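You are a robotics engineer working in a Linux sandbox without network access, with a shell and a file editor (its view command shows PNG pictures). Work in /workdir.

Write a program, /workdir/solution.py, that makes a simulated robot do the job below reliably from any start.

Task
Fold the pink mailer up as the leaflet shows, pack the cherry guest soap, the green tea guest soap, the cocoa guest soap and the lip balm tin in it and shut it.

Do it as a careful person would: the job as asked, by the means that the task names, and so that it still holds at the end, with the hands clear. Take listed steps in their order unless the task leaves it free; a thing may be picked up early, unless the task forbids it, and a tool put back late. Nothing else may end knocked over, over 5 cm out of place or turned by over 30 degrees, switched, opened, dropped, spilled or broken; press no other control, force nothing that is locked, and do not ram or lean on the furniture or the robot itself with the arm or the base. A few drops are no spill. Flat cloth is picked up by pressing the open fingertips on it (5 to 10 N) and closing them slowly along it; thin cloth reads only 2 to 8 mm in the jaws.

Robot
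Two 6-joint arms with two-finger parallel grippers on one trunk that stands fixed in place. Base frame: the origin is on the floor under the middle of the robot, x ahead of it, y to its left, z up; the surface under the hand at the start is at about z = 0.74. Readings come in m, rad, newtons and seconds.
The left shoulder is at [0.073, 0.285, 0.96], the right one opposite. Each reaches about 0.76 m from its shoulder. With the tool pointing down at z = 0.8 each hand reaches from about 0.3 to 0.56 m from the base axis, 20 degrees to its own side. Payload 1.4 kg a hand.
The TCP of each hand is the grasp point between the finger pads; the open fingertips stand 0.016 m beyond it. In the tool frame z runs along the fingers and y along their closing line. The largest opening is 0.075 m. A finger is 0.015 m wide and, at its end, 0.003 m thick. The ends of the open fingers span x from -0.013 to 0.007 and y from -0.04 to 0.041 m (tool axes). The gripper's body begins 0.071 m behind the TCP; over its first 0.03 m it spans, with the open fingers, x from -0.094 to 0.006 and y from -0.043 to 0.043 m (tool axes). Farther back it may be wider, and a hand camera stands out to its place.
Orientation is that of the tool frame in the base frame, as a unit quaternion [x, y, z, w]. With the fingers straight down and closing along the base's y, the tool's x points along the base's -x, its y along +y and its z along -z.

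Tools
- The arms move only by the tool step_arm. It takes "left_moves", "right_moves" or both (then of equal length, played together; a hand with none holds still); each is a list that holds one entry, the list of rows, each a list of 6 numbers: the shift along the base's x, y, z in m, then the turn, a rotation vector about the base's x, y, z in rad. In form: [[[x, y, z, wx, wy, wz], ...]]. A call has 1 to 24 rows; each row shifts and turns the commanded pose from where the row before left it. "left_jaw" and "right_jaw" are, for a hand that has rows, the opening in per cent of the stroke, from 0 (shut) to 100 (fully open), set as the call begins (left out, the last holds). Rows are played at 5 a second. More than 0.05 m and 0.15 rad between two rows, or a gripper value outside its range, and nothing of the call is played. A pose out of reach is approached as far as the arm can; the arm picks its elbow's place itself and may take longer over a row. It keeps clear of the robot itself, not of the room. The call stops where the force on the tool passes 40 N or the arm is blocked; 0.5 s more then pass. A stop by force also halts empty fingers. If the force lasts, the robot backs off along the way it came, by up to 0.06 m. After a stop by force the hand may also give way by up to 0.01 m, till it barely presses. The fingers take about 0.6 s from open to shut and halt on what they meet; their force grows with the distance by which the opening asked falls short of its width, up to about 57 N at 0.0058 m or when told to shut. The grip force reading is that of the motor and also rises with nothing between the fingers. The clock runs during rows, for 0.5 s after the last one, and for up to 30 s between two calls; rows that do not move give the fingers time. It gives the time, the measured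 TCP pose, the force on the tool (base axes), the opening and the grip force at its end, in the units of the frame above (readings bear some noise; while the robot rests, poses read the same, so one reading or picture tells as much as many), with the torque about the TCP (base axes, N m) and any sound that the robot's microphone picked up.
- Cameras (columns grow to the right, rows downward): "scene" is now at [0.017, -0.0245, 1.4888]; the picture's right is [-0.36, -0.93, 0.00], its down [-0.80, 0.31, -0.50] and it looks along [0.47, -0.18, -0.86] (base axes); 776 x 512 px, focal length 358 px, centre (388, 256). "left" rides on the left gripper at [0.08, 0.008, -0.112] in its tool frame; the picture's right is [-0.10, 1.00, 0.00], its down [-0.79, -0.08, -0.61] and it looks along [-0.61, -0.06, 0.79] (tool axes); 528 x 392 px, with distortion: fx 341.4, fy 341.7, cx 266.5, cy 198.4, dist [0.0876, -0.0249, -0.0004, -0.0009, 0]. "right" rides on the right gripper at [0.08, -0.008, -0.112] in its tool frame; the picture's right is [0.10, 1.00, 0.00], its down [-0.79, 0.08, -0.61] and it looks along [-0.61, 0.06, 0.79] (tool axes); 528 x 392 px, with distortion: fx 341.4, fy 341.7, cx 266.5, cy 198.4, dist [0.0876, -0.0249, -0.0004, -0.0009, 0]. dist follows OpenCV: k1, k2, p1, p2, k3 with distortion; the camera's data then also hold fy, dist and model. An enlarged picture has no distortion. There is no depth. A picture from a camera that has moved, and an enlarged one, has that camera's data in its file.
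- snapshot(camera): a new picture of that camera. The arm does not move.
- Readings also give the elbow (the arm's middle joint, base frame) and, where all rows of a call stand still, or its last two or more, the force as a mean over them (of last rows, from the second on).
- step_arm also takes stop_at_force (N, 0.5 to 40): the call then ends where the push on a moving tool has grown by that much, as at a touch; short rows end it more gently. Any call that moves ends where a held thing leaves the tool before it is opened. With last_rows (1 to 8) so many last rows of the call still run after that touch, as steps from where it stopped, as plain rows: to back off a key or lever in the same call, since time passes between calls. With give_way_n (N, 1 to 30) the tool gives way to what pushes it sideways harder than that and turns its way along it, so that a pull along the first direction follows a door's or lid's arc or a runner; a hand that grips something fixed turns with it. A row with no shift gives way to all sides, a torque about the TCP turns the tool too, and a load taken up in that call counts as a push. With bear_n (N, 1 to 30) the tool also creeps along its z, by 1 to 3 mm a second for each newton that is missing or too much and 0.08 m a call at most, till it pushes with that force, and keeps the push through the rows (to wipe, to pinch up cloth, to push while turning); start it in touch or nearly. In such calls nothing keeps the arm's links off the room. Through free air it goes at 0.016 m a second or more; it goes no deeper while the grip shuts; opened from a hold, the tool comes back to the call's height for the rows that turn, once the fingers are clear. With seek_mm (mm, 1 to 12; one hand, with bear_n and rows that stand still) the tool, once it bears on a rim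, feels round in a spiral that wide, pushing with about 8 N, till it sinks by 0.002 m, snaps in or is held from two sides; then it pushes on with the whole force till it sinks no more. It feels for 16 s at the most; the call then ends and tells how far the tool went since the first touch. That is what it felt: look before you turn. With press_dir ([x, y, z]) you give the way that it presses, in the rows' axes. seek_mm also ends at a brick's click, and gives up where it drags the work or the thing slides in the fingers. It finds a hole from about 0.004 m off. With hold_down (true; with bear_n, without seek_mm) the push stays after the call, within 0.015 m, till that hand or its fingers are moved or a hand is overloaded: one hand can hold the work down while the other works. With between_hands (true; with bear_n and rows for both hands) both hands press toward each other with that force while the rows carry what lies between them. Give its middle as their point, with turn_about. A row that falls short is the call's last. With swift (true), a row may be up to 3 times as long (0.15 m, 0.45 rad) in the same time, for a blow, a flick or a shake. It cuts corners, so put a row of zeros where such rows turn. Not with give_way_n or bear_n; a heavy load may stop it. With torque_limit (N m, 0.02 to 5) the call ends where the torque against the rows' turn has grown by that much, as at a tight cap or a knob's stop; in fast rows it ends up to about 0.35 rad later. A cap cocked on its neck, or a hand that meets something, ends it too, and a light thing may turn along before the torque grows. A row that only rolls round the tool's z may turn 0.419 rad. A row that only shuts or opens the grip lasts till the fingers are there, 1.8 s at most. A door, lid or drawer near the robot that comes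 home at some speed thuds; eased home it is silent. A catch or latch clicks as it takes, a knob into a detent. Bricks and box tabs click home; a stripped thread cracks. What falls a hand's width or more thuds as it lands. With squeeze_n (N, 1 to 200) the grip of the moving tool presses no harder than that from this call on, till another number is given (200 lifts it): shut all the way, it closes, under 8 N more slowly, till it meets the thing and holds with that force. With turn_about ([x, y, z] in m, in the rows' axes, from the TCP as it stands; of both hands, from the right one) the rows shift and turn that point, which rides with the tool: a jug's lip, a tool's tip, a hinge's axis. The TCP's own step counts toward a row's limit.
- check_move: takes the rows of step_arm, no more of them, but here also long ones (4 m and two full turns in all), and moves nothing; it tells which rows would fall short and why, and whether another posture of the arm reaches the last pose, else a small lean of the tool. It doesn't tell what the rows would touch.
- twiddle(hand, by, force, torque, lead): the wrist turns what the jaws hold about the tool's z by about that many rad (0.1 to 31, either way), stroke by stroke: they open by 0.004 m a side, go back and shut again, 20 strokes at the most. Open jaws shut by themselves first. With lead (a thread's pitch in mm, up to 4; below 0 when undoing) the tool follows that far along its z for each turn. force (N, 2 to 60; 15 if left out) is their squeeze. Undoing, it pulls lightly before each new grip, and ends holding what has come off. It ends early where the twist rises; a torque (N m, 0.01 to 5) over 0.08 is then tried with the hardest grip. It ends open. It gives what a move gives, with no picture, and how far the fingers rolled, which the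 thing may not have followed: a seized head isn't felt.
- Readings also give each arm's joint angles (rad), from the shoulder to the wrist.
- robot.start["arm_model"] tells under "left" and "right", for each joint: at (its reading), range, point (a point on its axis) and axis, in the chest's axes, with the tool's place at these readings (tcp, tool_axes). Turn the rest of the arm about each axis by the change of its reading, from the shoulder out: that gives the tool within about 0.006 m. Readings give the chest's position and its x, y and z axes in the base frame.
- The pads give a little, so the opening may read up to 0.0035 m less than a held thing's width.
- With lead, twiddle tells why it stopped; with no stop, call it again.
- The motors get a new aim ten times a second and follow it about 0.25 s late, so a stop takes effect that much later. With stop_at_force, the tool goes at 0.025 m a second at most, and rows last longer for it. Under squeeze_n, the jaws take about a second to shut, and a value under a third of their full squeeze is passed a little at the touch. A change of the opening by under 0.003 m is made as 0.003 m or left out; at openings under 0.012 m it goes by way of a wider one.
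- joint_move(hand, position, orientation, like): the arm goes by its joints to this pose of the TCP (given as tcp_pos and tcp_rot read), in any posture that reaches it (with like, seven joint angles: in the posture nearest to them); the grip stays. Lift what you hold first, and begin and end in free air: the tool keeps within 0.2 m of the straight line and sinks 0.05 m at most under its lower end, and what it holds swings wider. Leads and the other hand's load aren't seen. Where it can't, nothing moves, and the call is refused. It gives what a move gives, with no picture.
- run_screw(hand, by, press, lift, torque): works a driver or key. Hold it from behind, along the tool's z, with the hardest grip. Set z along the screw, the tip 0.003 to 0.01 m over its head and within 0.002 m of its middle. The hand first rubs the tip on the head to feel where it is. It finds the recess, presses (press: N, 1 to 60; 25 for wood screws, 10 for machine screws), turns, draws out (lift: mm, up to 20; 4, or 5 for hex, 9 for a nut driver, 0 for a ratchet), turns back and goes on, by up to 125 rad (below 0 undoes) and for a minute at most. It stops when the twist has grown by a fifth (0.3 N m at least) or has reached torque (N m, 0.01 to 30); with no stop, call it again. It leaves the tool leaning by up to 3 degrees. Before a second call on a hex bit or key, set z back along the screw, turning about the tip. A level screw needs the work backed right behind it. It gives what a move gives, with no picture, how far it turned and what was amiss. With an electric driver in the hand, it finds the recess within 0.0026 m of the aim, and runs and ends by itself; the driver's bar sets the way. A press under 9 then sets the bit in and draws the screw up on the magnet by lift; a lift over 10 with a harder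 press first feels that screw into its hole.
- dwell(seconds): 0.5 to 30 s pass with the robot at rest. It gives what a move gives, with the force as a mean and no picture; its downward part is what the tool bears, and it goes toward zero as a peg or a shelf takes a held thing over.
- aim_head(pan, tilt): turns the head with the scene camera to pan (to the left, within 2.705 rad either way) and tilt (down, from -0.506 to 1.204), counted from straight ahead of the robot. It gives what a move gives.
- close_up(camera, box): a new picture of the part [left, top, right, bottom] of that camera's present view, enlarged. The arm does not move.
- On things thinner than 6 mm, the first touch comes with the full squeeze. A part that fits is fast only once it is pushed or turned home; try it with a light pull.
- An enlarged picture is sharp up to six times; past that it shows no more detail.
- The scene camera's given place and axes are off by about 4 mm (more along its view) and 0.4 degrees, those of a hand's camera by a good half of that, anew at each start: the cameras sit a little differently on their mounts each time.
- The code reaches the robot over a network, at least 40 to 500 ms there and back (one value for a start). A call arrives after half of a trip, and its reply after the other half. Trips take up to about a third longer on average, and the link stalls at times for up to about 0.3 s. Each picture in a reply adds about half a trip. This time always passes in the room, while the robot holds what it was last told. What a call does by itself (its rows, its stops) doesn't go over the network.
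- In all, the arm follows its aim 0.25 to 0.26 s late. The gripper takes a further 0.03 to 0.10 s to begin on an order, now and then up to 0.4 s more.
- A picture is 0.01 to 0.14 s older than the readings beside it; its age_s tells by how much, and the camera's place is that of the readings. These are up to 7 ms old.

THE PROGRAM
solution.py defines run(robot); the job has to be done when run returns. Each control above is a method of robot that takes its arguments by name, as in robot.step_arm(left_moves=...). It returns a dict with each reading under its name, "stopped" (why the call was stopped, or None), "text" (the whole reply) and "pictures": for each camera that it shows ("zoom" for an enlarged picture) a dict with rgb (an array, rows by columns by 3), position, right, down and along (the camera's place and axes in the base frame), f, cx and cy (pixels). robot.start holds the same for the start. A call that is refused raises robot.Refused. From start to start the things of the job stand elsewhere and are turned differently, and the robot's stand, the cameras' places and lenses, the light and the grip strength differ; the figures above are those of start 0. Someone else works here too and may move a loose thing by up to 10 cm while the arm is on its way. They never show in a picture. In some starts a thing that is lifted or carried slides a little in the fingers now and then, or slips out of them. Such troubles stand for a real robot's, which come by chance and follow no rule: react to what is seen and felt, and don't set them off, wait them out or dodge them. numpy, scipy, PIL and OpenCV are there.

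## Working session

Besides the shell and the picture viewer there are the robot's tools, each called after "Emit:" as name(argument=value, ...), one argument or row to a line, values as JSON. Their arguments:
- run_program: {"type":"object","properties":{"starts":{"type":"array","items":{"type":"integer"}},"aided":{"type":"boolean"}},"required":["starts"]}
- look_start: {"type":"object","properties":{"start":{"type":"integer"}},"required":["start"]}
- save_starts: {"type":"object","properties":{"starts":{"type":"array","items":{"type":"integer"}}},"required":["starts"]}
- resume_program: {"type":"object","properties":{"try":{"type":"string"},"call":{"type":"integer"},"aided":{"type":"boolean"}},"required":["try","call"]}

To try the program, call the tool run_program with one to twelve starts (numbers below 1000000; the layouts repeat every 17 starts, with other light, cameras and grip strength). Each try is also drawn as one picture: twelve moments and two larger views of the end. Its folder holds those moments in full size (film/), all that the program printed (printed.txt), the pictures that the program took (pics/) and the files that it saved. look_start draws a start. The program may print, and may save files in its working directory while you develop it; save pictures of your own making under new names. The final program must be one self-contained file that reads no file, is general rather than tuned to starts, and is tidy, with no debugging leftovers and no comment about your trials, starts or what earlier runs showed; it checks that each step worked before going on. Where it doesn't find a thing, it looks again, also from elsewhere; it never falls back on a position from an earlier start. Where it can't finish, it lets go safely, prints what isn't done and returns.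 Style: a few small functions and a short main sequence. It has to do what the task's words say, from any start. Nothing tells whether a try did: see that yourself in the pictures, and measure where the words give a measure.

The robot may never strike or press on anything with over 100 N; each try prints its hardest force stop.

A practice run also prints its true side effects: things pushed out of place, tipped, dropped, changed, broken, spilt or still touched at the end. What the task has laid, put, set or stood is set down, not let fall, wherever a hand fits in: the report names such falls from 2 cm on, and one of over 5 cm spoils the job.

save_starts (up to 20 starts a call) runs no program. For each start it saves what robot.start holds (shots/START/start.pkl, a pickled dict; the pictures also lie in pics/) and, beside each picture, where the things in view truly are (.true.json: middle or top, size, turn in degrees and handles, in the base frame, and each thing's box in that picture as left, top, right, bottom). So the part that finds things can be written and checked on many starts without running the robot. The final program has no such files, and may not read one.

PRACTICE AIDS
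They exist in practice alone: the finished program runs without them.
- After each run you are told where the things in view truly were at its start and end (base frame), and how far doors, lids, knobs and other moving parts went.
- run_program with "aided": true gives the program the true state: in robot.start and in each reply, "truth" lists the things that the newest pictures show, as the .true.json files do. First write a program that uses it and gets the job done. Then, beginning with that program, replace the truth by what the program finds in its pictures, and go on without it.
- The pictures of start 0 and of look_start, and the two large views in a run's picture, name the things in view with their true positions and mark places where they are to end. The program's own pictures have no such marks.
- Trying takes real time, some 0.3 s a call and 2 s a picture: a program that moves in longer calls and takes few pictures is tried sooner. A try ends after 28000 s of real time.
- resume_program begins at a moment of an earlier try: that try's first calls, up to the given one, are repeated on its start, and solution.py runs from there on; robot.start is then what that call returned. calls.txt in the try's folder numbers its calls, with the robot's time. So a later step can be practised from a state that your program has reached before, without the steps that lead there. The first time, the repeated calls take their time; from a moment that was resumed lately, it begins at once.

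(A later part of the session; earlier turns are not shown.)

```bash
cd /workdir && cat src/b_arm.py src/d_eye.py
```

```text
# The arms. The working point of a hand is the middle between its fingertips.
DOWN = np.diag([-1.0, 1.0, -1.0])
UPPER, FORE, CRANK, WRIST = 263.93, 245.0, 60.06, 74.73
TIP, TCP = np.array([44.0, 0.0, 181.56]), pose([0, 0, -16.0])
LOW = np.array([-2.583, -1.536, 0.5, -1.536, -1.536, -2.059])
HIGH = np.array([3.019, 2.059, 3.054, 1.536, 1.536, 2.059])
STIFFNESS = np.array([80, 80, 80, 10, 10, 10]) * 1000.0
FRICTION = np.radians([0.3, 0.8, 0.5, 0.5, 0.4, 0.3])
SHELF = np.array([[-1000, -440, 795], [162, 440, 860]])

# Spheres that cover an arm: link (6 hand, 3 wrist, 2 forearm), x, y, z, radius, and whether it rides on a finger.
# Those with a y have a twin on the other side.
BALLS = [(6, 0, 1, -5, 5, 1), (6, -1, 2, -15, 7, 1), (6, -4, 2, -26, 9, 1), (6, -17, 2, -26, 6, 1), (6, -3, 3, -42, 9, 1),
         (6, -16, 3, -42, 9, 1), (6, -30, 3, -40, 7, 1), (6, -4, 6, -60, 11, 1), (6, -24, 6, -60, 11, 1),
         (6, -46, 6, -58, 10, 1), (6, -6, 10, -80, 13, 1), (6, -35, 10, -78, 13, 1), (6, -62, 10, -76, 13, 1),
         (6, -85, 12, -79, 13, 1), (6, -10, 30, -100, 15, 0), (6, -44, 30, -100, 15, 0), (6, -82, 30, -101, 15, 0),
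         (6, -10, 0, -100, 15, 0), (6, -84, 0, -111, 20, 0), (6, -44, 0, -134, 31, 0), (6, -45, 0, -177, 33, 0),
         (6, 84, 0, -137, 20, 0), (6, 45, 0, -140, 10, 0), (6, 10, 0, -140, 10, 0),
         (3, -73, 0, 78, 30, 0), (3, -71, 0, 51, 30, 0), (3, -5, 0, 4, 49, 0),
         (2, -60, 0, 195, 38, 0), (2, -60, 0, 135, 37, 0), (2, -60, 0, 75, 40, 0)]
BALLS = np.array(BALLS + [(k, x, -y, z, r, -f) for k, x, y, z, r, f in BALLS if y], float)
RADII = BALLS[:, 4]
AT_TIP = (BALLS[:, 0] == 6) & (BALLS[:, 3] > -30)


def shoulder(hand):
    return np.array([60.0, 300.0 * SIDE[hand], 960.0])


def chain(hand, q):
    """The frames of the six joints and of the fingertips, for an array of joint angles."""
    s = SIDE[hand]
    steps = ((shoulder(hand), 2, -s), (20 * X, 1, 1), (UPPER * Z, 1, 1), ([-CRANK, 0, FORE], 1, 1),
             (WRIST * Z, 0, -s), (0 * Z, 2, -s))
    frames = [np.eye(4)]
    for k, (link, axis, sign) in enumerate(steps):
        frames.append(frames[-1] @ pose(link, turns(axis, sign * q[..., k])))
    return frames[1:] + [frames[-1] @ pose(TIP)]


def joints(hand, T):
    """The joint angles for an array of fingertip poses; out of reach, the elbow's angle falls under its range."""
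    s, R = SIDE[hand], T[..., :3, :3]
    w = T[..., :3, 3] - R @ TIP - shoulder(hand)
    yaw = np.arctan2(w[..., 1], w[..., 0])
    R = turns(2, -yaw) @ R
    pitch = np.arctan2(R[..., 0, 2], R[..., 2, 2]) % (2 * np.pi)
    R = turns(1, -pitch) @ R
    r, z = norm(w[..., :2]) - 20 - WRIST * np.sin(pitch), w[..., 2] - WRIST * np.cos(pitch)
    fore = np.hypot(FORE, CRANK)
    c = (r * r + z * z - UPPER ** 2 - fore ** 2) / (2 * UPPER * fore)
    bend = np.arccos(np.clip(c, -1, 1))
    q2 = np.arctan2(r, z) - np.arctan2(fore * np.sin(bend), UPPER + fore * np.cos(bend))
    q3 = bend + np.arctan2(CRANK, FORE) - np.maximum(c - 1, 0) * 10
    return np.stack([-s * yaw, q2, q3, pitch - q2 - q3, -s * np.arctan2(-R[..., 1, 2], R[..., 2, 2]),
                     -s * np.arctan2(-R[..., 0, 1], R[..., 0, 0])], -1)


def jacobian(hand, q, point=ZERO):
    """How a point of the hand shifts (three columns) and the hand turns (three more) with each joint."""
    frames, s = np.stack(chain(hand, q), -3), SIDE[hand]
    axes = (frames[..., :6, :3, :3] @ np.array([-s * Z, Y, Y, Y, -s * X, -s * Z])[..., None])[..., 0]
    levers = frames[..., 6:, :3, :] @ [*point, 1] - frames[..., :6, :3, 3]
    return np.concatenate([np.cross(axes, levers), axes], -1)


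def spheres(hand, q, opening):
    frames, local = chain(hand, q), BALLS[:, 1:4] + np.outer(BALLS[:, 5], Y) * opening / 2
    centres = np.zeros(q.shape[:-1] + (len(BALLS), 3), np.float32)
    for k in (2, 3, 6):
        on = BALLS[:, 0] == k
        centres[..., on, :] = local[on] @ np.swapaxes(frames[k][..., :3, :3], -1, -2) + frames[k][..., None, :3, 3]
    return centres


def shelf_gap(centres):
    to_shelf = norm(np.maximum(0, np.maximum(SHELF[0] - centres, centres - SHELF[1])))
    return (np.minimum(to_shelf, norm(abs(centres) - shoulder("left")) - 62) - RADII).min(-1)


def arm_gap(a, b):
    d = (a * a).sum(-1)[..., :, None] + (b * b).sum(-1)[..., None, :] - 2 * a @ np.swapaxes(b, -1, -2)
    return (np.sqrt(np.maximum(d, 0)) - RADII[:, None] - RADII).min((-1, -2))


class Arm:
    """One arm: its joints as read and as commanded, and the errors between what is read and what is true."""

    def __init__(self, name, reply):
        self.name, self.errors = name, np.zeros(17)
        self.read(reply)
        self.aim = self.q
        self.mount = TCP @ inv(self.tcp) @ camera_pose(reply["pictures"][name])

    def read(self, reply):
        R = Rotation.from_quat(reply[self.name + "_tcp_rot"]).as_matrix()
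        self.tcp = pose(np.array(reply[self.name + "_tcp_pos"]) * 1000, R)
        self.q = joints(self.name, self.tcp @ inv(TCP))
        self.opening, self.squeeze = max(reply[self.name + "_width"] * 1000, 0), reply[self.name + "_finger_force"]

    def stand(self, errors=None):
        e = self.errors if errors is None else errors
        return pose(e[12:15]) @ about(shoulder(self.name), spin([e[15], e[16], 0]))

    def tip(self, q=None, errors=None):
        e = self.errors if errors is None else errors
        return self.stand(e) @ chain(self.name, (self.q if q is None else q) + e[:6])[6]

    def camera(self, q=None, errors=None):
        return self.tip(q, errors) @ self.mount @ nudge((self.errors if errors is None else errors)[6:12])

    def solve(self, T):
        return joints(self.name, inv(self.stand()) @ T) - self.errors[:6]

    def balls(self, q, opening):
        return apply(self.stand(), spheres(self.name, q + self.errors[:6], opening))

    def body(self):
        """Spheres (rows of centre and radius) around the whole arm as it stands."""
        frames = chain(self.name, self.q)
        upper = np.linspace(frames[1][:3, 3], frames[2][:3, 3], 7)
        return np.r_[np.c_[self.balls(self.q, self.opening), RADII], np.c_[upper, np.full(7, 45)]]

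    def leaning(self, q, force, point=ZERO, torque=ZERO, most=0.15):
        """The command that makes the soft joints rest at q while the hand pushes with this force, or as hard as it may."""
        lag = jacobian(self.name, q, point) @ np.r_[force, torque] / STIFFNESS
        return q + lag / np.maximum(abs(lag).max(-1, keepdims=True) / most, 1)

    def push(self):
        """The force with which the fingertips push, from how far the joints trail their command."""
        J = jacobian(self.name, self.q)[:, :3]
        return np.linalg.lstsq(J / (STIFFNESS * FRICTION)[:, None], (self.aim - self.q) / FRICTION, rcond=None)[0]


class Shape:
    """A thing made of flat convex parts: their planes, which of these show its colour, and points along their edges."""

    def __init__(self, outlines, height, creases=None):
        self.planes, self.coloured, rows = [], [], []
        for k, outline in enumerate(outlines):
            planes = prism(outline, 0, height, 0.2)
            folds = [(abs(planes @ [*at, 0, 1]) < 2) & (abs(planes[:, :3] @ axis) < 0.01)
                     for at, axis in creases[k]] if creases else [True]
            self.planes.append(planes)
            self.coloured.append(np.any(folds, 0) | (planes[:, 2] != 0))
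            corners = hull(outline, 0.2)
            for a, b in zip(corners, np.roll(corners, -1, 0)):
                count = int(norm(b - a) / (7 if creases else 3)) + 1
                rows += [(k, *a + (b - a) * (i + 0.5) / count, z, *unit(b - a), 0) for i in range(count) for z in (0, height)]
        rows = np.array(rows)
        self.owner, self.points, self.tangents = rows[:, 0].astype(int), rows[:, 1:4], rows[:, 4:]

    def edges(self, parts):
        R = parts[self.owner, :3, :3]
        return np.einsum("nij,nj->ni", R, self.points) + parts[self.owner, :3, 3], np.einsum("nij,nj->ni", R, self.tangents)

    def cast(self, parts, rays):
        """For rays from the origin: how many times their length they go to meet the thing, and whether it shows its colour."""
        depth, coloured = np.full(len(rays), np.inf), np.zeros(len(rays), bool)
        for planes, faces, T in zip(self.planes, self.coloured, parts):
            planes = np.float32(planes @ inv(T))
            slope = planes[:, :3] @ np.float32(rays.T) + 1e-9
            t = -planes[:, 3:] / slope
            entry = np.where(slope < 0, t, 0)
            near = entry.max(0)
            hit = (near < np.where(slope > 0, t, np.inf).min(0)) & (near < depth)
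            depth[hit], coloured[hit] = near[hit], faces[entry[:, hit].argmax(0)]
        return depth, coloured


MAILER = Shape([panel[3] for panel in PANELS.values()], CARD,
               [[(at, axis) for other, (parent, at, axis, _) in PANELS.items() if parent and name in (other, parent)]
                for name in PANELS])


def panels(M, angles):
    return np.array(list(frames(M, angles).values()))


def camera_pose(picture):
    u, _, vt = np.linalg.svd(np.array([picture["right"], picture["down"], picture["along"]], float).T)
    return pose(np.array(picture["position"]) * 1000, u @ vt)


class View:
    """A picture without distortion, its camera's place C, its colours, and where the robot is not in the way."""

    def __init__(self, picture, C, balls):
        self.picture, self.C, self.balls = picture, C, balls
        self.f, self.centre = picture["f"], np.array([picture["cx"], picture["cy"]])
        logs = np.log(cv2.GaussianBlur(np.float32(picture["rgb"]), (0, 0), 0.8) + 10)
        red, blue = logs[..., 0] - logs[..., 1], logs[..., 2] - logs[..., 1]
        wood = (red > 0.08) & (red < 0.45) & (blue < -0.2) & (red + blue > -0.3)
        usual = np.median(np.r_[np.c_[red[wood], blue[wood], logs[..., 1][wood]][::17], [(0.21, -0.35, 5)]], 0)
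        self.red, self.blue, self.light = red - float(usual[0] - 0.21), blue - float(usual[1] + 0.35), logs[..., 1] - float(usual[2])
        self.pink = ramp(self.red + self.blue, -0.05, 0.29) * ramp(self.red - self.blue, -0.05, 0.05)
        self.wood = np.float32((abs(self.red - 0.23) < 0.12) & (self.blue < -0.23) & (abs(self.red + self.blue + 0.14) < 0.13))
        dark = np.uint8((self.light < -0.45) & (self.red < 0.16) & (self.red + self.blue < 0.15))
        size = int(4 * self.f * C[2, 2] / (TABLE - C[2, 3])) + 3
        dark, hidden = cv2.morphologyEx(dark, cv2.MORPH_OPEN, np.ones((size, size))), np.zeros_like(dark)
        for centre, radius in zip(apply(inv(C), balls[:, :3]), balls[:, 3]):
            if centre[2] > radius + 0.5 * norm(centre[:2]):
                cv2.circle(hidden, np.int32(self.pixels(centre)), int(self.f * radius * norm(centre) / centre[2] ** 2), 1, -1)
        self.free, self.clear = (np.float32(1 - cv2.dilate(mask, np.ones((7, 7)))) for mask in (hidden, hidden | dark))

    def pixels(self, points):
        return points[..., :2] / np.maximum(points[..., 2:], 1) * self.f + self.centre

    def sample(self, image, points):
        """The image's values where these points (rows by columns, in the camera's frame) show; zero outside."""
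        return cv2.remap(image, np.float32(self.pixels(points) - 0.5), None, cv2.INTER_LINEAR)

    def cover(self, M, angles):
        """The part of the picture that the mailer covers."""
        mask = np.zeros(self.pink.shape, np.uint8)
        for name, T in frames(inv(self.C) @ M, angles).items():
            corners = apply(T, [(*corner, CARD / 2) for corner in PANELS[name][3]])
            if corners[:, 2].min() > 20:
                cv2.fillPoly(mask, [np.int32(self.pixels(corners))], 1)
        return mask

    def match(self, shape, image, parts, reach):
        """Looks for the edges of the thing's colour near where they should be, with the parts given in the camera's frame.
        Returns the edge points found, the planes of sight through their finds, and how many should have been seen."""
        points, along = shape.edges(parts)
        mask = self.clear if shape is MAILER else self.free
        seen = np.flatnonzero(self.sample(mask, points[None])[0] > 0.99)
        across = unit(np.cross(points[seen], along[seen]))
        (near, left), (far, right) = (shape.cast(parts, points[seen] + s * across) for s in (-0.4, 0.4))
        keep = (left != right) & (np.minimum(near, far) > 1 - 5 / norm(points[seen]))
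        seen, across = seen[keep], (across * np.where(left, 1, -1)[:, None])[keep]
        if len(seen) < 10:
            return seen[:0], across[:0], 0
        s = np.arange(-30, 31) * max(reach / 20, 0.5 * np.median(points[seen, 2]) / self.f, 0.3)
        line = points[seen, None] + across[:, None] * s[:, None]
        values, clear, s = self.sample(image, line), self.sample(mask, line) > 0.99, s[3:-3]
        fall = (values[:, :-6] - values[:, 6:]) * (clear[:, :-6] & clear[:, 6:])
        best = np.argmax(fall * np.exp(-0.5 * (s / reach) ** 2), 1)
        peak = fall[np.arange(len(best)), best]
        weight = np.maximum(fall - 0.5 * peak[:, None], 1e-9) * (abs(np.arange(len(s)) - best[:, None]) < 6)
        offset = weight @ s / weight.sum(1)
        good = (peak > 0.4) & (abs(offset) < 2 * reach)
        sight = unit(np.cross(points[seen] + across * offset[:, None], along[seen]))
        return seen[good], sight[good], len(seen)


def fit(shape, views, images, place, spread, reaches):
    """The numbers x for which the thing's parts, at place(x), lie on the edges in the pictures; x is expected within spread.
    Also returns the covariance of x, how many edge points fit, and their share of those that should be seen."""
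    x, spread = np.zeros(len(spread)), np.array(spread, float)
    for reach in reaches:
        found = [view.match(shape, image, inv(view.C) @ place(x), reach) for view, image in zip(views, images)]

        def misfit(x):
            points = shape.edges(place(x))[0]
            return np.concatenate([(apply(inv(view.C), points[k]) * sight).sum(1) for view, (k, sight, _) in zip(views, found)])

        r, step = misfit(x), 0 * x
        J = np.array([(misfit(x + d) - r) / d.sum() for d in np.diag(spread / 1000)]).T
        for softness in (2, 1, 0.5, 0.35, 0.3):
            weighted = J.T / (1 + ((r + J @ step) / (reach * softness)) ** 2) / reach ** 2
            covariance = np.linalg.inv(weighted @ J + np.diag(spread ** -2))
            step = -covariance @ (weighted @ r + x / spread ** 2)
        x += step
    count = (abs(r + J @ step) < 0.75 * reaches[-1]).sum()
    return x, covariance, count, count / max(sum(f[2] for f in found), 1)


def seek(score, M, reach, turn, step, turn_step):
    """The place along the table near M with the best score, by grids that grow finer."""
    for _ in range(3):
        shifts = np.arange(-(reach // step), reach // step + 1) * step
        places = M @ slide(*grid(shifts, shifts, np.arange(-(turn // turn_step), turn // turn_step + 1) * turn_step).T)
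        scores = np.concatenate([score(np.float32(places[i:i + 2000])) for i in range(0, len(places), 2000)])
        M, reach, turn, step, turn_step = places[scores.argmax()], step, min(turn, turn_step), step / 2.5, turn_step / 2.5
    return M, scores.max()


def seek_mailer(views, M, angles, reach, turn):
    """The place near M where the mailer covers what is pink and leaves the wood around it bare."""
    marks = []
    for view in views:
        rays = apply(inv(view.C) @ M, grid(np.arange(-190, 380, 22), np.arange(-286, 287, 22), [0]))
        depth = MAILER.cast(inv(view.C) @ panels(M, angles), rays)[0]
        marks.append((apply(inv(M) @ view.C, rays * np.minimum(depth, 1)[:, None]), np.where(depth < 2, 1, -1),
                      (np.float32(view.pink > 0.7) * (view.red < 0.5) - view.wood) * view.clear))
    return seek(lambda places: sum(view.sample(image, apply(inv(view.C) @ places, points)) @ signs
                                   for view, (points, signs, image) in zip(views, marks)), M, reach, turn, 25, 10)
```

```bash
cd /workdir && cat src/f_sight.py src/g_moves.py
```

```text
# Spread of an arm's errors: six joint offsets, the camera's mount, the shift and the tilt of the arm's foot.
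ERRORS = np.array([0.02, 0.01, 0.015, 0.045, 0.045, 0.045, 2.5, 2.5, 2.5, 0.004, 0.004, 0.004, 9, 9, 6, 0.008, 0.008])


def look(rig, hand=None, around=None):
    """A new view: all that a hand's camera sees, or the scene camera's picture, or its part around these points."""
    camera = hand.name if hand else "scene"
    first = rig.robot.start["pictures"][camera]
    size = np.array(first["rgb"].shape[1::-1])
    low, high = np.zeros(2), size
    if around is not None:
        points = apply(inv(rig.scene), around)
        pixels, rim = points[:, :2] / points[:, 2:] * first["f"] + [first["cx"], first["cy"]], 70 * first["f"] / points[:, 2].mean()
        low, high = np.clip(pixels.min(0) - rim, 0, size - 80), np.clip(pixels.max(0) + rim, 80, size)
    picture = rig.robot.close_up(camera=camera, box=[int(k) for k in (*low, *high)])["pictures"]["zoom"]
    if hand:
        hand.q = joints(camera, camera_pose(picture) @ inv(hand.mount))
    return View(picture, hand.camera() if hand else rig.scene, np.concatenate([h.body() for h in rig.hands.values()]))


def overview(rig):
    return look(rig, around=MAILER.edges(panels(rig.M, rig.angles))[0])


def viewpoints(hand, targets, distance):
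    """Joint angles with plenty of room from which the hand's camera sees one of the targets above its fingers."""
    sight = ANY_WAY @ hand.mount[:3, :3] @ [0, -0.2, 0.98]
    ways, sight = ANY_WAY[sight[:, 2] < -0.6], sight[sight[:, 2] < -0.6]
    q = hand.solve(pose(np.array(targets)[:, None] - distance * sight - ways @ hand.mount[:3, 3], ways)).reshape(-1, 6)
    q = q[((q > LOW + 0.25) & (q < HIGH - 0.25)).all(1)]
    return q[(hand.room(q, 75, {}, touching=False) > [0, 45, 90, 45, 50]).all(1) & (hand.balls(q, 75)[..., 0].max(1) < 560)]


def unlike(q, start, count):
    """So many of these joint angles, as unlike each other as can be, in a short order from start."""
    chosen = [start]
    for _ in range(min(count, len(q))):
        chosen.append(q[norm((q[:, None] - chosen) * [1, 1, 1, 1, 1.3, 0.7]).min(1).argmax()])
    order = [chosen.pop(0)]
    while chosen:
        order.append(chosen.pop(abs(np.array(chosen) - order[-1]).max(1).argmin()))
    return order[1:]


def view_from(hand, target, distance=360, avoid=()):
    """Takes the hand's camera to a near place from which the other arm does not hide the target, and looks."""
    q = viewpoints(hand, [target], distance)
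    require(len(q), f"the {hand.name} hand finds no place to look from")
    line, others = hand.camera(q)[:, None, :3, 3] - target, hand.mate.body()
    along = np.clip(((others[:, :3] - target) * line).sum(-1) / distance ** 2, 0.25, 1)
    hidden = ramp((norm(target + along[..., None] * line - others[:, :3]) - others[:, 3]).min(1), 90, 0)
    cost = 3 * hidden + 0.4 * abs(q - hand.q).max(1) - line[:, 0, 2] / distance + sum(3 * ramp(norm(q - a), 1.5, 0) for a in avoid)
    hand.travel(q[cost.argmin()])
    hand.idle = True
    return look(hand.rig, hand)


def place_camera(view, M, spread, sure):
    """Where a camera truly is as seen from the flat mailer at M, with the covariance; nothing if the view is poor."""
    near = M if sure else seek_mailer([view], M, {}, 50, 10)[0]
    x, covariance, count, share = fit(MAILER, [view], [view.pink], lambda x: panels(view.C @ inv(view.C @ nudge(x)) @ near, {}),
                                      np.repeat(spread, 3), (24, 16, 10, 6, 3, 2, 2)[2 * sure:])
    return (inv(near) @ view.C @ nudge(x), covariance) if count > 70 and share > 0.55 else ()


def fit_errors(rig, sights):
    """Sets the arms' errors and the mailer's place so that they explain where the hands' cameras were found."""
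    hands = list(rig.hands.values())

    def misfit(x):
        M, errors, out = rig.M @ slide(*x[34:]), dict(zip(hands, x[:34].reshape(2, 17) * ERRORS)), [x[:34], x[34:] / 50]
        for hand, q, found, covariance in sights:
            weight = np.linalg.cholesky(np.linalg.inv(covariance + np.diag([0.7] * 3 + [0.0012] * 3) ** 2)).T
            out.append(weight @ gap(np.eye(4), inv(M @ found) @ hand.camera(q, errors[hand])))
        return np.concatenate(out)

    x = np.r_[hands[0].errors / ERRORS, hands[1].errors / ERRORS, ZERO]
    result = least_squares(misfit, x, loss="soft_l1", f_scale=3, max_nfev=12, ftol=1e-3)
    rig.M = rig.M @ slide(*result.x[34:])
    hands[0].errors, hands[1].errors = result.x[:34].reshape(2, 17) * ERRORS
    return np.sqrt(np.mean(result.fun[37:] ** 2))


def calibrate(rig, hand, sights):
    """Shows the flat mailer to a hand's camera from many sides, and then the table beside it. Returns the pictures."""
    side, shots = SIDE[hand.name] * Y, []
    for targets, count in ((apply(rig.M, [ZERO, 80 * X, 70 * side]), 8), ([rig.M[:3, 3] + 60 * X + 300 * side], 2)):
        for q in unlike(viewpoints(hand, targets, 360), hand.q, count):
            hand.travel(q)
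            view = look(rig, hand)
            shots.append((hand, hand.q, view.picture, view.balls))
            if found := place_camera(view, rig.M, (20, 0.07), False):
                sights.append((hand, hand.q, *found))
                fit_errors(rig, sights)
    hand.park()
    return shots


def survey(rig):
    """Finds the flat mailer, measures the errors of the arms and of the scene camera on it, and maps the table."""
    hands, sights = list(rig.hands.values()), []
    views = [look(rig, hand) for hand in hands]
    for hand in hands:
        hand.errors = np.zeros(17)
        hand.park()
    rig.M = seek_mailer(views + [look(rig)], rig.M, {}, 250, 60)[0]
    before = overview(rig)
    shots = calibrate(rig, hands[0], sights) + calibrate(rig, hands[1], sights)
    after = overview(rig)
    for _ in range(2):
        sights = [(hand, q, *found) for hand, q, picture, balls in shots
                  if (found := place_camera(View(picture, hand.camera(q), balls), rig.M, (20, 0.07), True))]
        require(all(sum(s[0] is hand for s in sights) > 4 for hand in hands), "the mailer is not seen well")
        misfit = fit_errors(rig, sights)
    require(misfit < 2.5, "the views of the mailer do not agree")
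    found = [place_camera(view, rig.M, (12, 0.012), False) for view in (before, after)]
    require(all(found) and norm(gap(inv(found[0][0]), inv(found[1][0]))[:3]) < 5, "the mailer does not lie where it lay")
    rig.scene = rig.M @ found[1][0]
    views = [View(picture, hand.camera(q), balls) for hand, q, picture, balls in shots] + [look(rig)]
    for view in views:
        rig.ground.add(view, rig.M)
    rig.ground.settle()
    return views


def track(rig, views, loose={}):
    """Brings the mailer's place and angles up to date; loose names creases that may be far off, and by how much."""
    names, tries = list(PANELS)[1:], []
    weights = [(2 * v.pink - 1) * v.clear * (norm(v.C[:3, 3] - rig.M[:3, 3]) / v.f) ** 2 for v in views]
    for wide in (False, True):
        M, angles = seek_mailer(views, rig.M, rig.angles, 125, 30)[0] if wide else rig.M, dict(rig.angles)
        for name, doubt in loose.items():
            angles[name] = max(angles.get(name, 0) + np.linspace(-2, 2, 21) * doubt, key=lambda a: sum(
                (v.cover(M, {**angles, name: a}) * w).sum() for v, w in zip(views, weights)) - 80 * ((a - angles.get(name, 0)) / doubt) ** 2)
        first = np.array([angles.get(name, 0.0) for name in names])
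        spread = [6 if name in loose else 2.5 if abs(a) > 5 else 0.7 for name, a in zip(names, first)]
        x, _, count, share = fit(MAILER, views, [v.pink for v in views],
                                 lambda x: panels(M @ slide(*x[:3]), dict(zip(names, first + x[3:]))),
                                 [8, 8, 3, *spread], (14, 9, 6, 4, 3, 3))
        tries.append((count, share, M @ slide(*x[:3]), dict(zip(names, first + x[3:]))))
        if share > 0.6:
            break
    count, share, M, angles = max(tries, key=lambda t: t[0])
    if count > 50 and share > 0.35:
        rig.M, rig.angles = M, angles
    return count > 50 and share > 0.35


def inspect(hand, **loose):
    """Has a good look at the mailer with this free hand and the scene camera; again from elsewhere if need be."""
    rig, tried = hand.rig, []
    for _ in range(3):
        view = view_from(hand, apply(rig.M, [10, 30 * SIDE[hand.name], 40]), avoid=tried)
        if track(rig, [view, overview(rig)], {hand.own(name): doubt for name, doubt in loose.items()}):
            return
        tried.append(hand.q)
    raise Trouble("the mailer is not found")


def arrive(hand, k):
    """Takes the hand to a key in free air, and makes sure there that the mailer still stands where it stood."""
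    rig = hand.rig
    for _ in range(3):
        hand.travel(hand.posture(k.T), k.jaw)
        before = rig.M
        if not track(rig, [look(rig, hand), overview(rig)]):
            inspect(hand)
        elif norm(gap(before, rig.M) * [1, 1, 1, 150, 150, 150]) < 10:
            return
    raise Trouble("the mailer does not stay in its place")


# Corners of the two shut fingers, and the ways in which a hand may press down with them.
FINGERS = np.array([(x, side * y, z) for z, back, y in ((0, -6, 3), (-10, -14, 4), (-20, -23, 5.5), (-30, -31, 7), (-42, -41, 11),
                                                        (-55, -52, 15), (-70, -75, 20)) for x in (back, 6) for side in (1, -1)])
PALM = np.array([6.0, 0, -87])
PRESSING = ANY_WAY[ANY_WAY[:, 2, 2] < -0.63][::2]


def under(hand, names, spot, push, off=0, **state):
    """Every way to lay the shut fingers against the outer face of a panel (and those level with it), with a cost for each."""
    T = hand.panel(names[0], **state)
    ways = T[:3, :3].T @ ANY_WAY
    points = [*spot, 0] + FINGERS @ ways.transpose(0, 2, 1)
    sides = [PRISMS.get("left_" + name, PRISMS.get(name))[:8] for name in names]
    within = np.min([(points[..., :2] @ planes[:, :2].T + planes[:, 3]).max(-1) for planes in sides], 0) < 2
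    depth = np.where(within, points[..., 2], 0).max(1) + off
    k = key(apply(T, [*spot, 0] - np.outer(depth, Z)), ANY_WAY, push * T[:3, 2], **state)
    return k, np.where(ways[:, 2, 2] > -0.72, depth / 40, 99)


def sweep(hand, stages, most=180, **options):
    """One key of each stage, so that the hand has room all along and turns little, and by most degrees at a time."""
    ways, total, last = None, None, None
    for k, cost in stages:
        q = hand.posture(k.T)
        some = np.flatnonzero((np.minimum(q - LOW, HIGH - q).min(1) > 0.08) & (cost < 99))
        require(len(some), f"the {hand.name} hand does not reach there")
        q, R = q[some], k.T[some, :3, :3].reshape(-1, 9)
        cost = cost[some] + worry(hand.room(q, k.jaw, k.state, **options))
        if ways is None:
            ways, total = some[:, None], cost
        else:
            steps = 1.5 * ((q * q).sum(1)[:, None] + (last[0] ** 2).sum(1) - 2 * q @ last[0].T) + total
            steps += 50 * (R @ last[1].T < 1 + 2 * np.cos(np.radians(most)))
            ways, total = np.c_[ways[steps.argmin(1)], some], cost + steps.min(1)
        last = q, R
    return [k._replace(T=k.T[i]) for (k, _), i in zip(stages, ways[total.argmin()])]


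def push_round(hand, name, table, seconds, follower="lid"):
    """Folds a small flap by pushing from behind, holds it so that the crease sets, and goes back the same way.
    The table has rows of its angle, the spot on it, the force, the distance from it, and the angle of a crease that gives way."""
    table = np.array(table, float)
    table = np.insert(table, range(1, len(table)), (table[1:] + table[:-1]) / 2, 0)
    stages = [under(hand, [name], spot, push, off, **{name: angle, follower: other}) for angle, *spot, push, off, other in table]
    keys = sweep(hand, [(backed(stages[0][0], 35), stages[0][1]), *stages], 23)
    arrive(hand, keys[0])
    hand.do(*keys[1:], step=20, rest=5 * seconds)
    require(norm(hand.push()) < 9, f"the {hand.own(name)} does not fold")
    hand.do(*map(backed, keys[-2:4:-1]), backed(keys[5], 30, 35))
    hand.expect(**{name: 0.56 * table[-1, 0]})


def touch_down(hand, k):
    """Sets the fingertips down gently, from just above the key."""
    hand.do(backed(k, up=9), keep=0.5)
    hand.do(k._replace(force=-4 * Z), step=4, turn=0.02)


def pinch(spot, heading, flip):
    """Poses in the flat drawing that hold the card by its faces, the fingers pointing along heading."""
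    along = turns(2, np.radians(heading)) @ X
    across = np.multiply.outer(flip, Z)
    return pose(np.insert(np.float64(spot), 2, CARD / 2, -1), np.stack([np.cross(across, along), across, along], -1))


def carry(hand, force=ZERO, torque=ZERO, point=ZERO, **state):
    """The key in which the hand has its panel when the creases stand so."""
    return Key(hand.panel(hand.held, **state) @ hand.grip, np.asarray(force, float), point, np.asarray(torque, float), 3, state)


def note_grip(hand, name, **state):
    """Checks that the fingers are shut on the card, and notes where they have it."""
    require(0.8 < hand.opening < 4.5, f"the {hand.name} hand does not hold the {name} panel")
    T = inv(hand.panel(name, **state)) @ hand.place()
    hand.held, hand.grip = name, pinch(T[:2, 3], azimuth(T[:3, 2]), np.sign(T[2, 1]))
    return hand.grip


def take(hand, name, grips, states=({},), cost=0):
    """Takes a standing panel by its faces, with that one of the grips that leaves most room in all the states."""
    keys = [Key(hand.panel(name, **state) @ grips, ZERO, ZERO, ZERO, 3, state) for state in states]
    keys = hand.choose([backed(keys[0], 48)._replace(jaw=45), *keys], cost, skip=[name, PANELS[name][0]])[0]
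    arrive(hand, keys[0])
    hand.do(keys[1], step=20)
    hand.go(jaw=0, rest=2, squeeze_n=200)
    note_grip(hand, name, **states[0])


def best_place(rig, jobs, effort=0.3, together=True):
    """Where on the table the mailer leaves the hands most room for these (hand, key) jobs and can be slid to; and the cost."""
    x, y, yaw = rig.M[0, 3], rig.M[1, 3], azimuth(rig.M[:3, 0])
    moves = grid(np.arange(-120, 200, 15), np.arange(-150, 151, 15), np.arange(-42, 43, 6))
    moves = moves[(abs(x + moves[:, 0] - 410) < 100) & (abs(yaw + moves[:, 2]) < 46) | ~moves.any(1)]
    cost = 0.006 * norm(moves * [1, 1, 2.5]) + effort * moves.any(1)
    rim = MAILER.edges(panels(np.eye(4), rig.angles))[0][::7]
    now = rig.ground.gap(apply(rig.M, rim)).min()
    for part in (0.33, 0.67, 1):
        places = pose(TABLE * Z) @ slide(*([x, y, yaw] + part * moves).T)
        cost += 0.4 * np.maximum(min(22, now + 12 * (part == 1)) - rig.ground.gap(apply(places, rim)).min(1), 0)
    cost += 0.4 * np.maximum(rig.ground.edge + 15 - apply(places, [(-64, 100, 0), (-64, -100, 0)])[..., 0].min(1), 0)
    places, cost = places[cost.argsort()[:1500]], np.sort(cost)[:1500]
    for hand in dict(jobs):
        keys = [k for h, k in jobs if h is hand]
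        mates = [(hand.mate.posture(carry(hand.mate).T, places), 3)] if together and hand.mate.held else ()
        rooms = [hand.room(hand.posture(k.T, places), k.jaw, mates=mates) for k in keys]
        cost += worry(np.min(rooms, 0))
        tips = apply(places @ hand.mirror, [k.T[:3, 3] for k in keys])
        cost += 0.4 * np.where(tips[..., 2] < TABLE + 5, np.maximum(rig.ground.edge + 20 - tips[..., 0], 0), 0).max(1)
    return places[cost.argmin()], cost.min()


def drag(rig, goal):
    """Draws the flat mailer toward the goal, with a fingertip of each hand pressed on it; it follows about half the way."""
    hands, keys = list(rig.hands.values()), {}
    for hand in hands:
        k = key((30, 125, 2), PRESSING, -4 * Z)
        there = k._replace(T=hand.local(goal) @ k.T)
        keys[hand] = hand.choose([k, there], 4 * abs(PRESSING[:, 1, 2] + 0.2), mates=())[0][0]
    for hand in hands:
        arrive(hand, backed(keys[hand], up=30))
    for hand in hands:
        touch_down(hand, keys[hand])
    for hand, k in keys.items():
        keys[hand] = k._replace(T=hand.place(), force=k.force + 2 * unit(apply(hand.local(goal), k.T[:3, 3]) - k.T[:3, 3]))
    rig.play({hand: [hand.command(k, M) for M in between(rig.M, goal, 8)] for hand, k in keys.items()}, rest=1)
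    rig.M = between(rig.M, goal, 2)[0]
    for hand in hands:
        hand.withdraw(up=40)
    if not track(rig, [*(look(rig, hand) for hand in hands), overview(rig)]):
        inspect(hands[0])


def let_go(hand):
    """Opens the fingers and takes them clear: upward off a side wall, else back along themselves."""
    astride = hand.held == "base"
    hand.withdraw(jaw=max(hand.opening, 40), back=0 if astride else 55, up=75 if astride else 0)
    hand.idle = True


def press_down(hand, **options):
    hand.bear(carry(hand, -12 * Z, point=0.6 * PALM * (hand.held == "base")), **options)


def shift(hand, goal):
    """Slides the mailer by the wall that the hand holds."""
    if not np.allclose(goal, hand.rig.M):
        hand.go(*[hand.command(carry(hand, -2 * Z), M) for M in between(hand.rig.M, goal, 6)], step=18)
        hand.rig.M = goal


def tipped(hand, **state):
    """The key in which the hand has the box tipped toward its own side."""
    if hand.held == "base":
        return carry(hand, -5 * Z, -200 * X, 0.6 * PALM, roll=-13)
    return carry(hand, 0.5 * Z, -50 * X, roll=-18, lift=45, **state)


def hold_box(hand, jobs, **loose):
    """Has the hand slide the box that it holds to the best place for the other hand's jobs, and press it down there."""
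    shift(hand, best_place(hand.rig, jobs(hand.mate))[0])
    press_down(hand)
    inspect(hand.mate, **loose)
    hand.grip = hand.place() if hand.held == "base" else note_grip(hand, hand.held)
```

```bash
cd /workdir && cat src/h_walls.py src/i_sides.py
```

```text
# A finger gets under the flat front wall so: it butts against the edge with one corner of its tip, then rolls over onto
# the other corner and leans, which wedges the edge up. The floor then swings up while the other hand pins the back wall.
EDGE, LEAD, TRAIL, BUTT = np.array([(-127, 50, 0), (-6, -37.5, 0), (6, -37.5, 0), (6.3, 0, -2)])
SWUNG = dict(swing=72, back=72, front=-3)


def prying(yaw, roll, lean):
    return rot(Y, -lean) @ rot(X, -roll) @ tool(yaw - 90)


def butt_keys(more=0):
    return [key(EDGE + [u, 0, z], prying(8, 0, 9), force, LEAD, jaw=75)
            for u, z, force in ((-14, 25, ZERO), (-14, 8, ZERO), (-11, -1, -(3 + more) * Z), (0, -1, BUTT + more * (X - Z)))]


def wedge_keys(corner):
    return [key(corner, prying(*way), part * BUTT, TRAIL, jaw=75) for *way, part in ((8, 20, 9, 1), (-3, 28, 34, 1), (0, 28, 40, 0.8))]


def swing_keys():
    return [key(apply(frames(np.eye(4), dict(swing=b, front=f))["front"], EDGE + [0, 4, 1]), prying(0, 25, lean),
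                rot(Y, b) @ [push, 0, 1.3], [0, -jaw / 2, -depth], jaw=jaw, swing=b, back=b, front=f)
            for b, f, depth, lean, jaw, push in ((8, 3, 8, 40, 75, 3), (16, 5, 12, 40, 75, 3), (30, 8, 25, 40, 75, 2),
                                                 (44, 8, 38, 38, 25, 1), (44, 8, 38, 38, 3, 0))]


def entry_keys():
    return [butt_keys()[3], wedge_keys(EDGE + 12 * Y)[2], *swing_keys()[1:4]]


def held_key(hand, **state):
    return Key(hand.panel("front", **state) @ pinch((-96, 41), -23, 1), ZERO, ZERO, ZERO, 3, {})


def front_jobs(hand):
    return [(hand, k) for k in (*entry_keys(), held_key(hand, **SWUNG), held_key(hand, front=48), held_key(hand, front=90))] + \
           [(hand.mate, key(p, tilt(0, *way))) for p, way in (((98, -40, 3), (8, 32)), ((140, 105, 65), (5, 55)))]


def lay_out(rig):
    """Slides the flat mailer to where a hand gets under its front wall best; returns that hand."""
    for _ in range(8):
        cost, goal, hand = min(((*best_place(rig, front_jobs(hand), 1.0)[::-1], hand) for hand in rig.hands.values()), key=lambda c: c[0])
        if np.allclose(goal, rig.M):
            break
        drag(rig, goal)
    return hand


def pin_back_wall(hand):
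    mate, spots = hand.mate, np.array([(98, v, 2) for v in (-30, -10, 10)])
    k = key(np.repeat(spots, len(PRESSING), 0), np.tile(PRESSING, (3, 1, 1)), [-3, 0, -15])
    k = hand.choose([k, k._replace(state=SWUNG)], np.repeat([0, 0.5, 1], len(PRESSING)),
                    mates=[(mate.posture(e.T), e.jaw) for e in (*entry_keys(), held_key(mate, **SWUNG))])[0][0]
    arrive(hand, backed(k, up=30))
    touch_down(hand, k)
    hand.bear(k._replace(T=hand.place(), force=-14 * Z), step=8, turn=0.06)


def butt(hand):
    """Slides a fingertip along the table against the front edge; pressing harder if it hops onto the card."""
    for more in (1, 2.5, 4):
        hover, low, down, against = butt_keys(more)
        arrive(hand, hover)
        hand.do(low, keep=0.5)
        hand.do(down, step=5, turn=0.03)
        hand.do(against, step=6, turn=0.04)
        if apply(hand.place(), LEAD)[0] < EDGE[0] + 16:
            return
        hand.withdraw(up=25)
    raise Trouble("the finger does not catch the front edge")


def take_front_wall(hand):
    hand.park()
    pin_back_wall(hand.mate)
    butt(hand)
    hand.do(*wedge_keys(apply(hand.place(), TRAIL)), turn=0.11)
    *swing, narrow, shut = swing_keys()
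    hand.do(*swing, step=20)
    hand.do(narrow, jaw=25, step=20)
    hand.do(shut, jaw=0, rest=2, squeeze_n=200)
    hand.expect(swing=47, back=47, front=6)
    note_grip(hand, "front")


def break_back_crease(hand):
    """Swings the floor further up while the other hand pins the back wall, then lays it down with the front wall half up."""
    hand.do(*[carry(hand, rot(Y, b) @ [1, 0, 1], swing=b, front=SWUNG["front"]) for b in (60, SWUNG["swing"])], step=20, rest=10)
    hand.expect(**SWUNG)
    hand.mate.withdraw(back=70)
    hand.mate.park()
    hand.do(*[carry(hand, -Z, 150 * Y, swing=b, front=f) for b, f in ((55, 8), (35, 22), (15, 38))])
    hand.do(carry(hand, -4 * Z, 200 * Y, swing=0, front=48), step=15)
    hand.expect(swing=0, back=26, front=48)


def behind_lid(hand, care, *stages):
    """Keys that push the lid from behind, for stages of a spot on it, a force, a distance and a state. The first is in free air.
    Care tells how much it matters that the fingers touch with their tips."""
    stages = [under(hand, ["lid", "wing"], spot, push, off, lid=1.5 * push, **state) for spot, push, off, state in stages]
    return sweep(hand, [(k, care * cost ** 2) for k, cost in [(backed(stages[0][0], 70), stages[0][1]), *stages]], 30)


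def lid_jobs(hand):
    return [(hand, key(p, tilt(0, *way))) for p, way in (((165, 90, 75), (-8, 78)), ((112, 76, 90), (-15, 65)), ((60, 66, 90), (-18, 45)))] + \
           [(hand.mate, k) for k in (carry(hand.mate), tipped(hand.mate, front=38), carry(hand.mate, front=90))]


def raise_front_wall(hand):
    hand.bearing = None
    hand.do(*[carry(hand, -4 * Z, 250 * Y, front=f) for f in (60, 76, 91)])
    hand.expect(front=90)
    hand.do(carry(hand, -2 * Z))


def raise_back_wall(hand):
    """Gets behind the lid while the other hand tips the box, overfolds the back wall and waits for its crease to set.
    The front wall stands at first, so that its crease keeps the floor down, and then leans out of the lid's way."""
    rig, mate = hand.rig, hand.mate
    hold_box(mate, lid_jobs, back=15)
    first = hand.angle("back")
    outside, beneath, *keys, returning, clear = behind_lid(
        hand, 10, ((176, 90), 0, 18, dict(roll=18, lift=24, swing=9, back=min(first, 20))),
        *((spot, push, off, dict(back=max(back, first + 18), front=front)) for spot, push, off, back, front in (
            ((176, 88), 0.5, 0, 42, 90), ((176, 84), 1, 0, 62, 90), ((170, 78), 1.5, 0, 80, 90), ((162, 70), 2, 0, 100, 90),
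            ((156, 66), 2.5, 0, 120, 70), ((152, 62), 3, 0, 142, 50), ((160, 80), 0, 10, 110, 50), ((170, 100), 0, 25, 84, 50))))
    arrive(hand, backed(outside, 15))
    mate.bear(tipped(mate, front=38))
    hand.do(outside, beneath)
    mate.do(carry(mate, -3 * Z), step=15)
    raise_front_wall(mate)
    press_down(mate)
    hand.expect(back=max(first, 34))
    track(rig, [look(rig, hand), overview(rig)], {"back": 10})
    for k in keys:
        mate.bearing = mate.command(carry(mate, -11 * Z, front=k.state["front"]))
        hand.do(k, keep=0.6 * (k is keys[0]), step=20, rest=30 * (k is keys[-1]))
    hand.do(returning, clear)
    hand.expect(back=70, lid=0, front=50)
    inspect(hand, back=30)
    require(hand.angle("back") > 55, "the back wall does not stay up")


FRONT_GRIPS = grid([-100], [30, 45], [-45, -35, -25, -15], [1, -1])
FRONT_GRIPS = pinch(FRONT_GRIPS[:, :2], *FRONT_GRIPS[:, 2:].T)
PROP = key((-35, 100, 65), tilt(0, 54), ZERO, PALM, jaw=50)


def flap_keys():
    """The shut fingers slide in under the side flap, stand its outer wall up, and climb to its inner wall."""
    return [key((u, v, z), tilt(0, pitch, lean), [0, -push, 0]) for u, v, z, pitch, lean, push in (
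        (-15, 252, 42, 8, 52, 0), (-15, 195, 32, 8, 52, 0), (-15, 168, 32, 10, 52, 1), (-12, 146, 41, 12, 55, 1.5),
        (-5, 128, 54, 20, 57, 1.5), (5, 106, 53, 28, 48, 2), (12, 110, 100, 42, 12, 1))]


def straddle(u, v, z, jaw, pitch=50, lean=0, force=ZERO):
    """Fingers on either side of the side wall, the inner fingertip at u, v, z."""
    return key((u, v, z), tilt(0, pitch, lean), force, [0, -jaw / 2, 0], jaw=jaw)


def roll_keys():
    return [straddle(u, v, z, 75, 48, 0, [0, -inward, -down]) for u, v, z, inward, down in (
        (20, 92, 103, 3, 1), (20, 73, 90, 2, 3), (20, 62, 80, 1, 4), (20, 54, 65, 0, 3), (40, 54, 52, 0, 2))]


def close_keys():
    return [straddle(42, v, z, jaw) for v, z, jaw in ((60, 38, 66), (64, 31, 56), (70, 26, 44), (77, 23, 33), (95, 22, 8))]


def prop_jobs(hand):
    return [(hand, PROP), (hand, key((75, 144, 26), tilt(0, 0, 50))), (hand.mate, carry(hand.mate)),
            (hand.mate, key((120, 110, 100), tilt(0, 5, 45)))]


def side_jobs(hand):
    keys = [*flap_keys()[:2], *flap_keys()[3::2], roll_keys()[0], roll_keys()[3], close_keys()[-1]]
    return [(hand, k) for k in keys] + [(hand.mate, k) for k in (carry(hand.mate), tipped(hand.mate))]


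def fold_ear(hand, name, end):
    """Pushes an ear round and beyond, so that it stays square. A back wall that is not held gives way meanwhile."""
    first, back = hand.angle(name), hand.angle("back")
    give = end > 0 and hand.mate.held == "front"
    push_round(hand, name, [(angle, end * (64 + height), 99.8 + out, push, off, back + give * more)
                            for angle, height, out, push, off, more in (
        (first, 26, 44, 0, 9, 0), (first + 20, 25, 44, 2, 0, 5), (max(55, first + 30), 24, 44, 2, 0, 8),
        (max(85, first + 40), 24, 44, 2, 0, 6), (122, 20, 44, 1.5, 0, -3), (156, 18, 42, 1.5, 0, -13))], 3, "back")


def fold_ears(hand):
    for name, end in (("front_ear", -1), ("back_ear", 1)):
        if hand.angle(name) < 79:
            fold_ear(hand, name, end)


def keep_hold(hand):
    """The hand has clamped a side of the box, and holds it from now on."""
    hand.held, hand.grip = "base", hand.place()
    press_down(hand)


def stand_lid(hand):
    """Pushes the lid until the back wall is seen to stand just short of square; returns the key that leads away from it."""
    rig = hand.rig
    inspect(hand, back=10)
    outside, behind, upright, clear = behind_lid(
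        hand, 2, ((200, 100), 0, 12, {}), ((215, 92), 0.8, 0, dict(back=85)), ((215, 106), 0, 25, dict(back=86)))
    arrive(hand, outside)
    hand.do(behind, upright, step=20, rest=1)
    hand.expect(back=84, lid=3)
    for _ in range(6):
        track(rig, [look(rig, hand), overview(rig)], {"back": 5})
        short = 88 - hand.angle("back")
        if abs(short) < 1.3:
            break
        hand.do(upright._replace(T=about([64, 0, 0], rot(-Y, short)) @ hand.place(), force=ZERO), keep=1, step=6, rest=1)
    return clear


def prop_walls(hand):
    """Holds front and back wall square with one hand: its palm keeps the front ear down, and its fingers clamp the back ear
    while the other hand pushes the lid upright."""
    mate = hand.mate
    arrive(hand, backed(PROP, up=70))
    hand.do(backed(PROP, up=10), step=20)
    hand.do(backed(PROP, up=4), keep=1, step=8)
    hand.bear(PROP._replace(force=-14 * Z), step=8, turn=0.05)
    hand.go(jaw=5.5, rest=3)
    mate.withdraw(jaw=30, back=55)
    clear = stand_lid(mate)
    hand.go(jaw=0, rest=4, squeeze_n=200)
    mate.do(clear)
    hand.expect(lid=1, front=90, back_ear=90, front_ear=90)
    inspect(mate, back=8)
    require(1 < hand.opening < 5 and 84 < hand.angle("back") < 91, "the walls do not stand square")
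    keep_hold(hand)


def raise_flap(hand):
    """The other hand tips the box so that the fingers get under the side flap."""
    mate, (outside, beneath, *keys) = hand.mate, flap_keys()
    arrive(hand, backed(outside, up=15))
    mate.bear(tipped(mate))
    hand.do(outside, beneath)
    press_down(mate, step=15)
    for k in keys:
        hand.do(k, step=15)
    hand.do(straddle(12, 111, 102, 75, 45, 5), jaw=75)
    hand.expect(outer=84, top=3, inner=3)
    track(hand.rig, [look(hand.rig, hand), overview(hand.rig)], {hand.own("outer"): 25})
    require(hand.angle("outer") > 60, f"the {hand.name} flap does not come up")


def roll_over(hand):
    """Rolls the inner wall over the ears and down, and squeezes the double wall just shut."""
    for k, keep in zip(roll_keys(), (0, 0, 0, 0.5, 0.7)):
        hand.do(k, keep=keep, step=10)
    require(hand.place()[2, 3] < 70, f"the {hand.name} inner wall does not roll over")
    *keys, last = close_keys()
    for k in keys:
        hand.do(k, keep=1, jaw=k.jaw, step=8)
    hand.do(last, keep=0.5, jaw=last.jaw, step=6, rest=4, squeeze_n=200)
    require(8.4 < hand.opening < 11, f"the {hand.name} wall does not close")


def lock(hand):
    """The palm presses on the top of the double wall until the tabs click into their slots, and then all the way home."""
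    rig, T = hand.rig, hand.place()
    q, rig.heard = hand.posture(about(T[:3, 3], rot(Y, -2)) @ T), ""

    def press(down, up, **options):
        lever = np.cross(hand.tip()[:3, :3] @ -PALM, up * Z)
        hand.go(hand.leaning(q, (up - down) * Z, PALM, lever, 0.24), step=4, turn=0.03, rest=2, **options)

    for load in ((15, 3), (25, 6), (35, 10), (42, 15), (10, 0)):
        if "click" not in rig.heard:
            press(*load)
    require("click" in rig.heard, f"the tabs of the {hand.name} wall do not click in")
    press(24, 0, jaw=15)
    hand.locked = True
    hand.go(q)
    hand.expect(outer=90, top=88, inner=92, front_ear=90, back_ear=90, front=88, back=88)


def clamp_side(hand):
    hand.go(jaw=0, rest=2, squeeze_n=200)
    require(7 < hand.opening < 11, f"the {hand.name} hand does not hold its wall")
    keep_hold(hand)


def take_side(hand):
    k = straddle(42, 82, 24, 34)
    arrive(hand, backed(k, up=75))
    hand.do(k, keep=0.5, step=15)
    clamp_side(hand)


def fold_side(hand):
    """Folds one side while the other hand holds the box; then this hand holds it."""
    hold_box(hand.mate, side_jobs)
    fold_ears(hand)
    raise_flap(hand)
    roll_over(hand)
    lock(hand)
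    clamp_side(hand)
    let_go(hand.mate)
```

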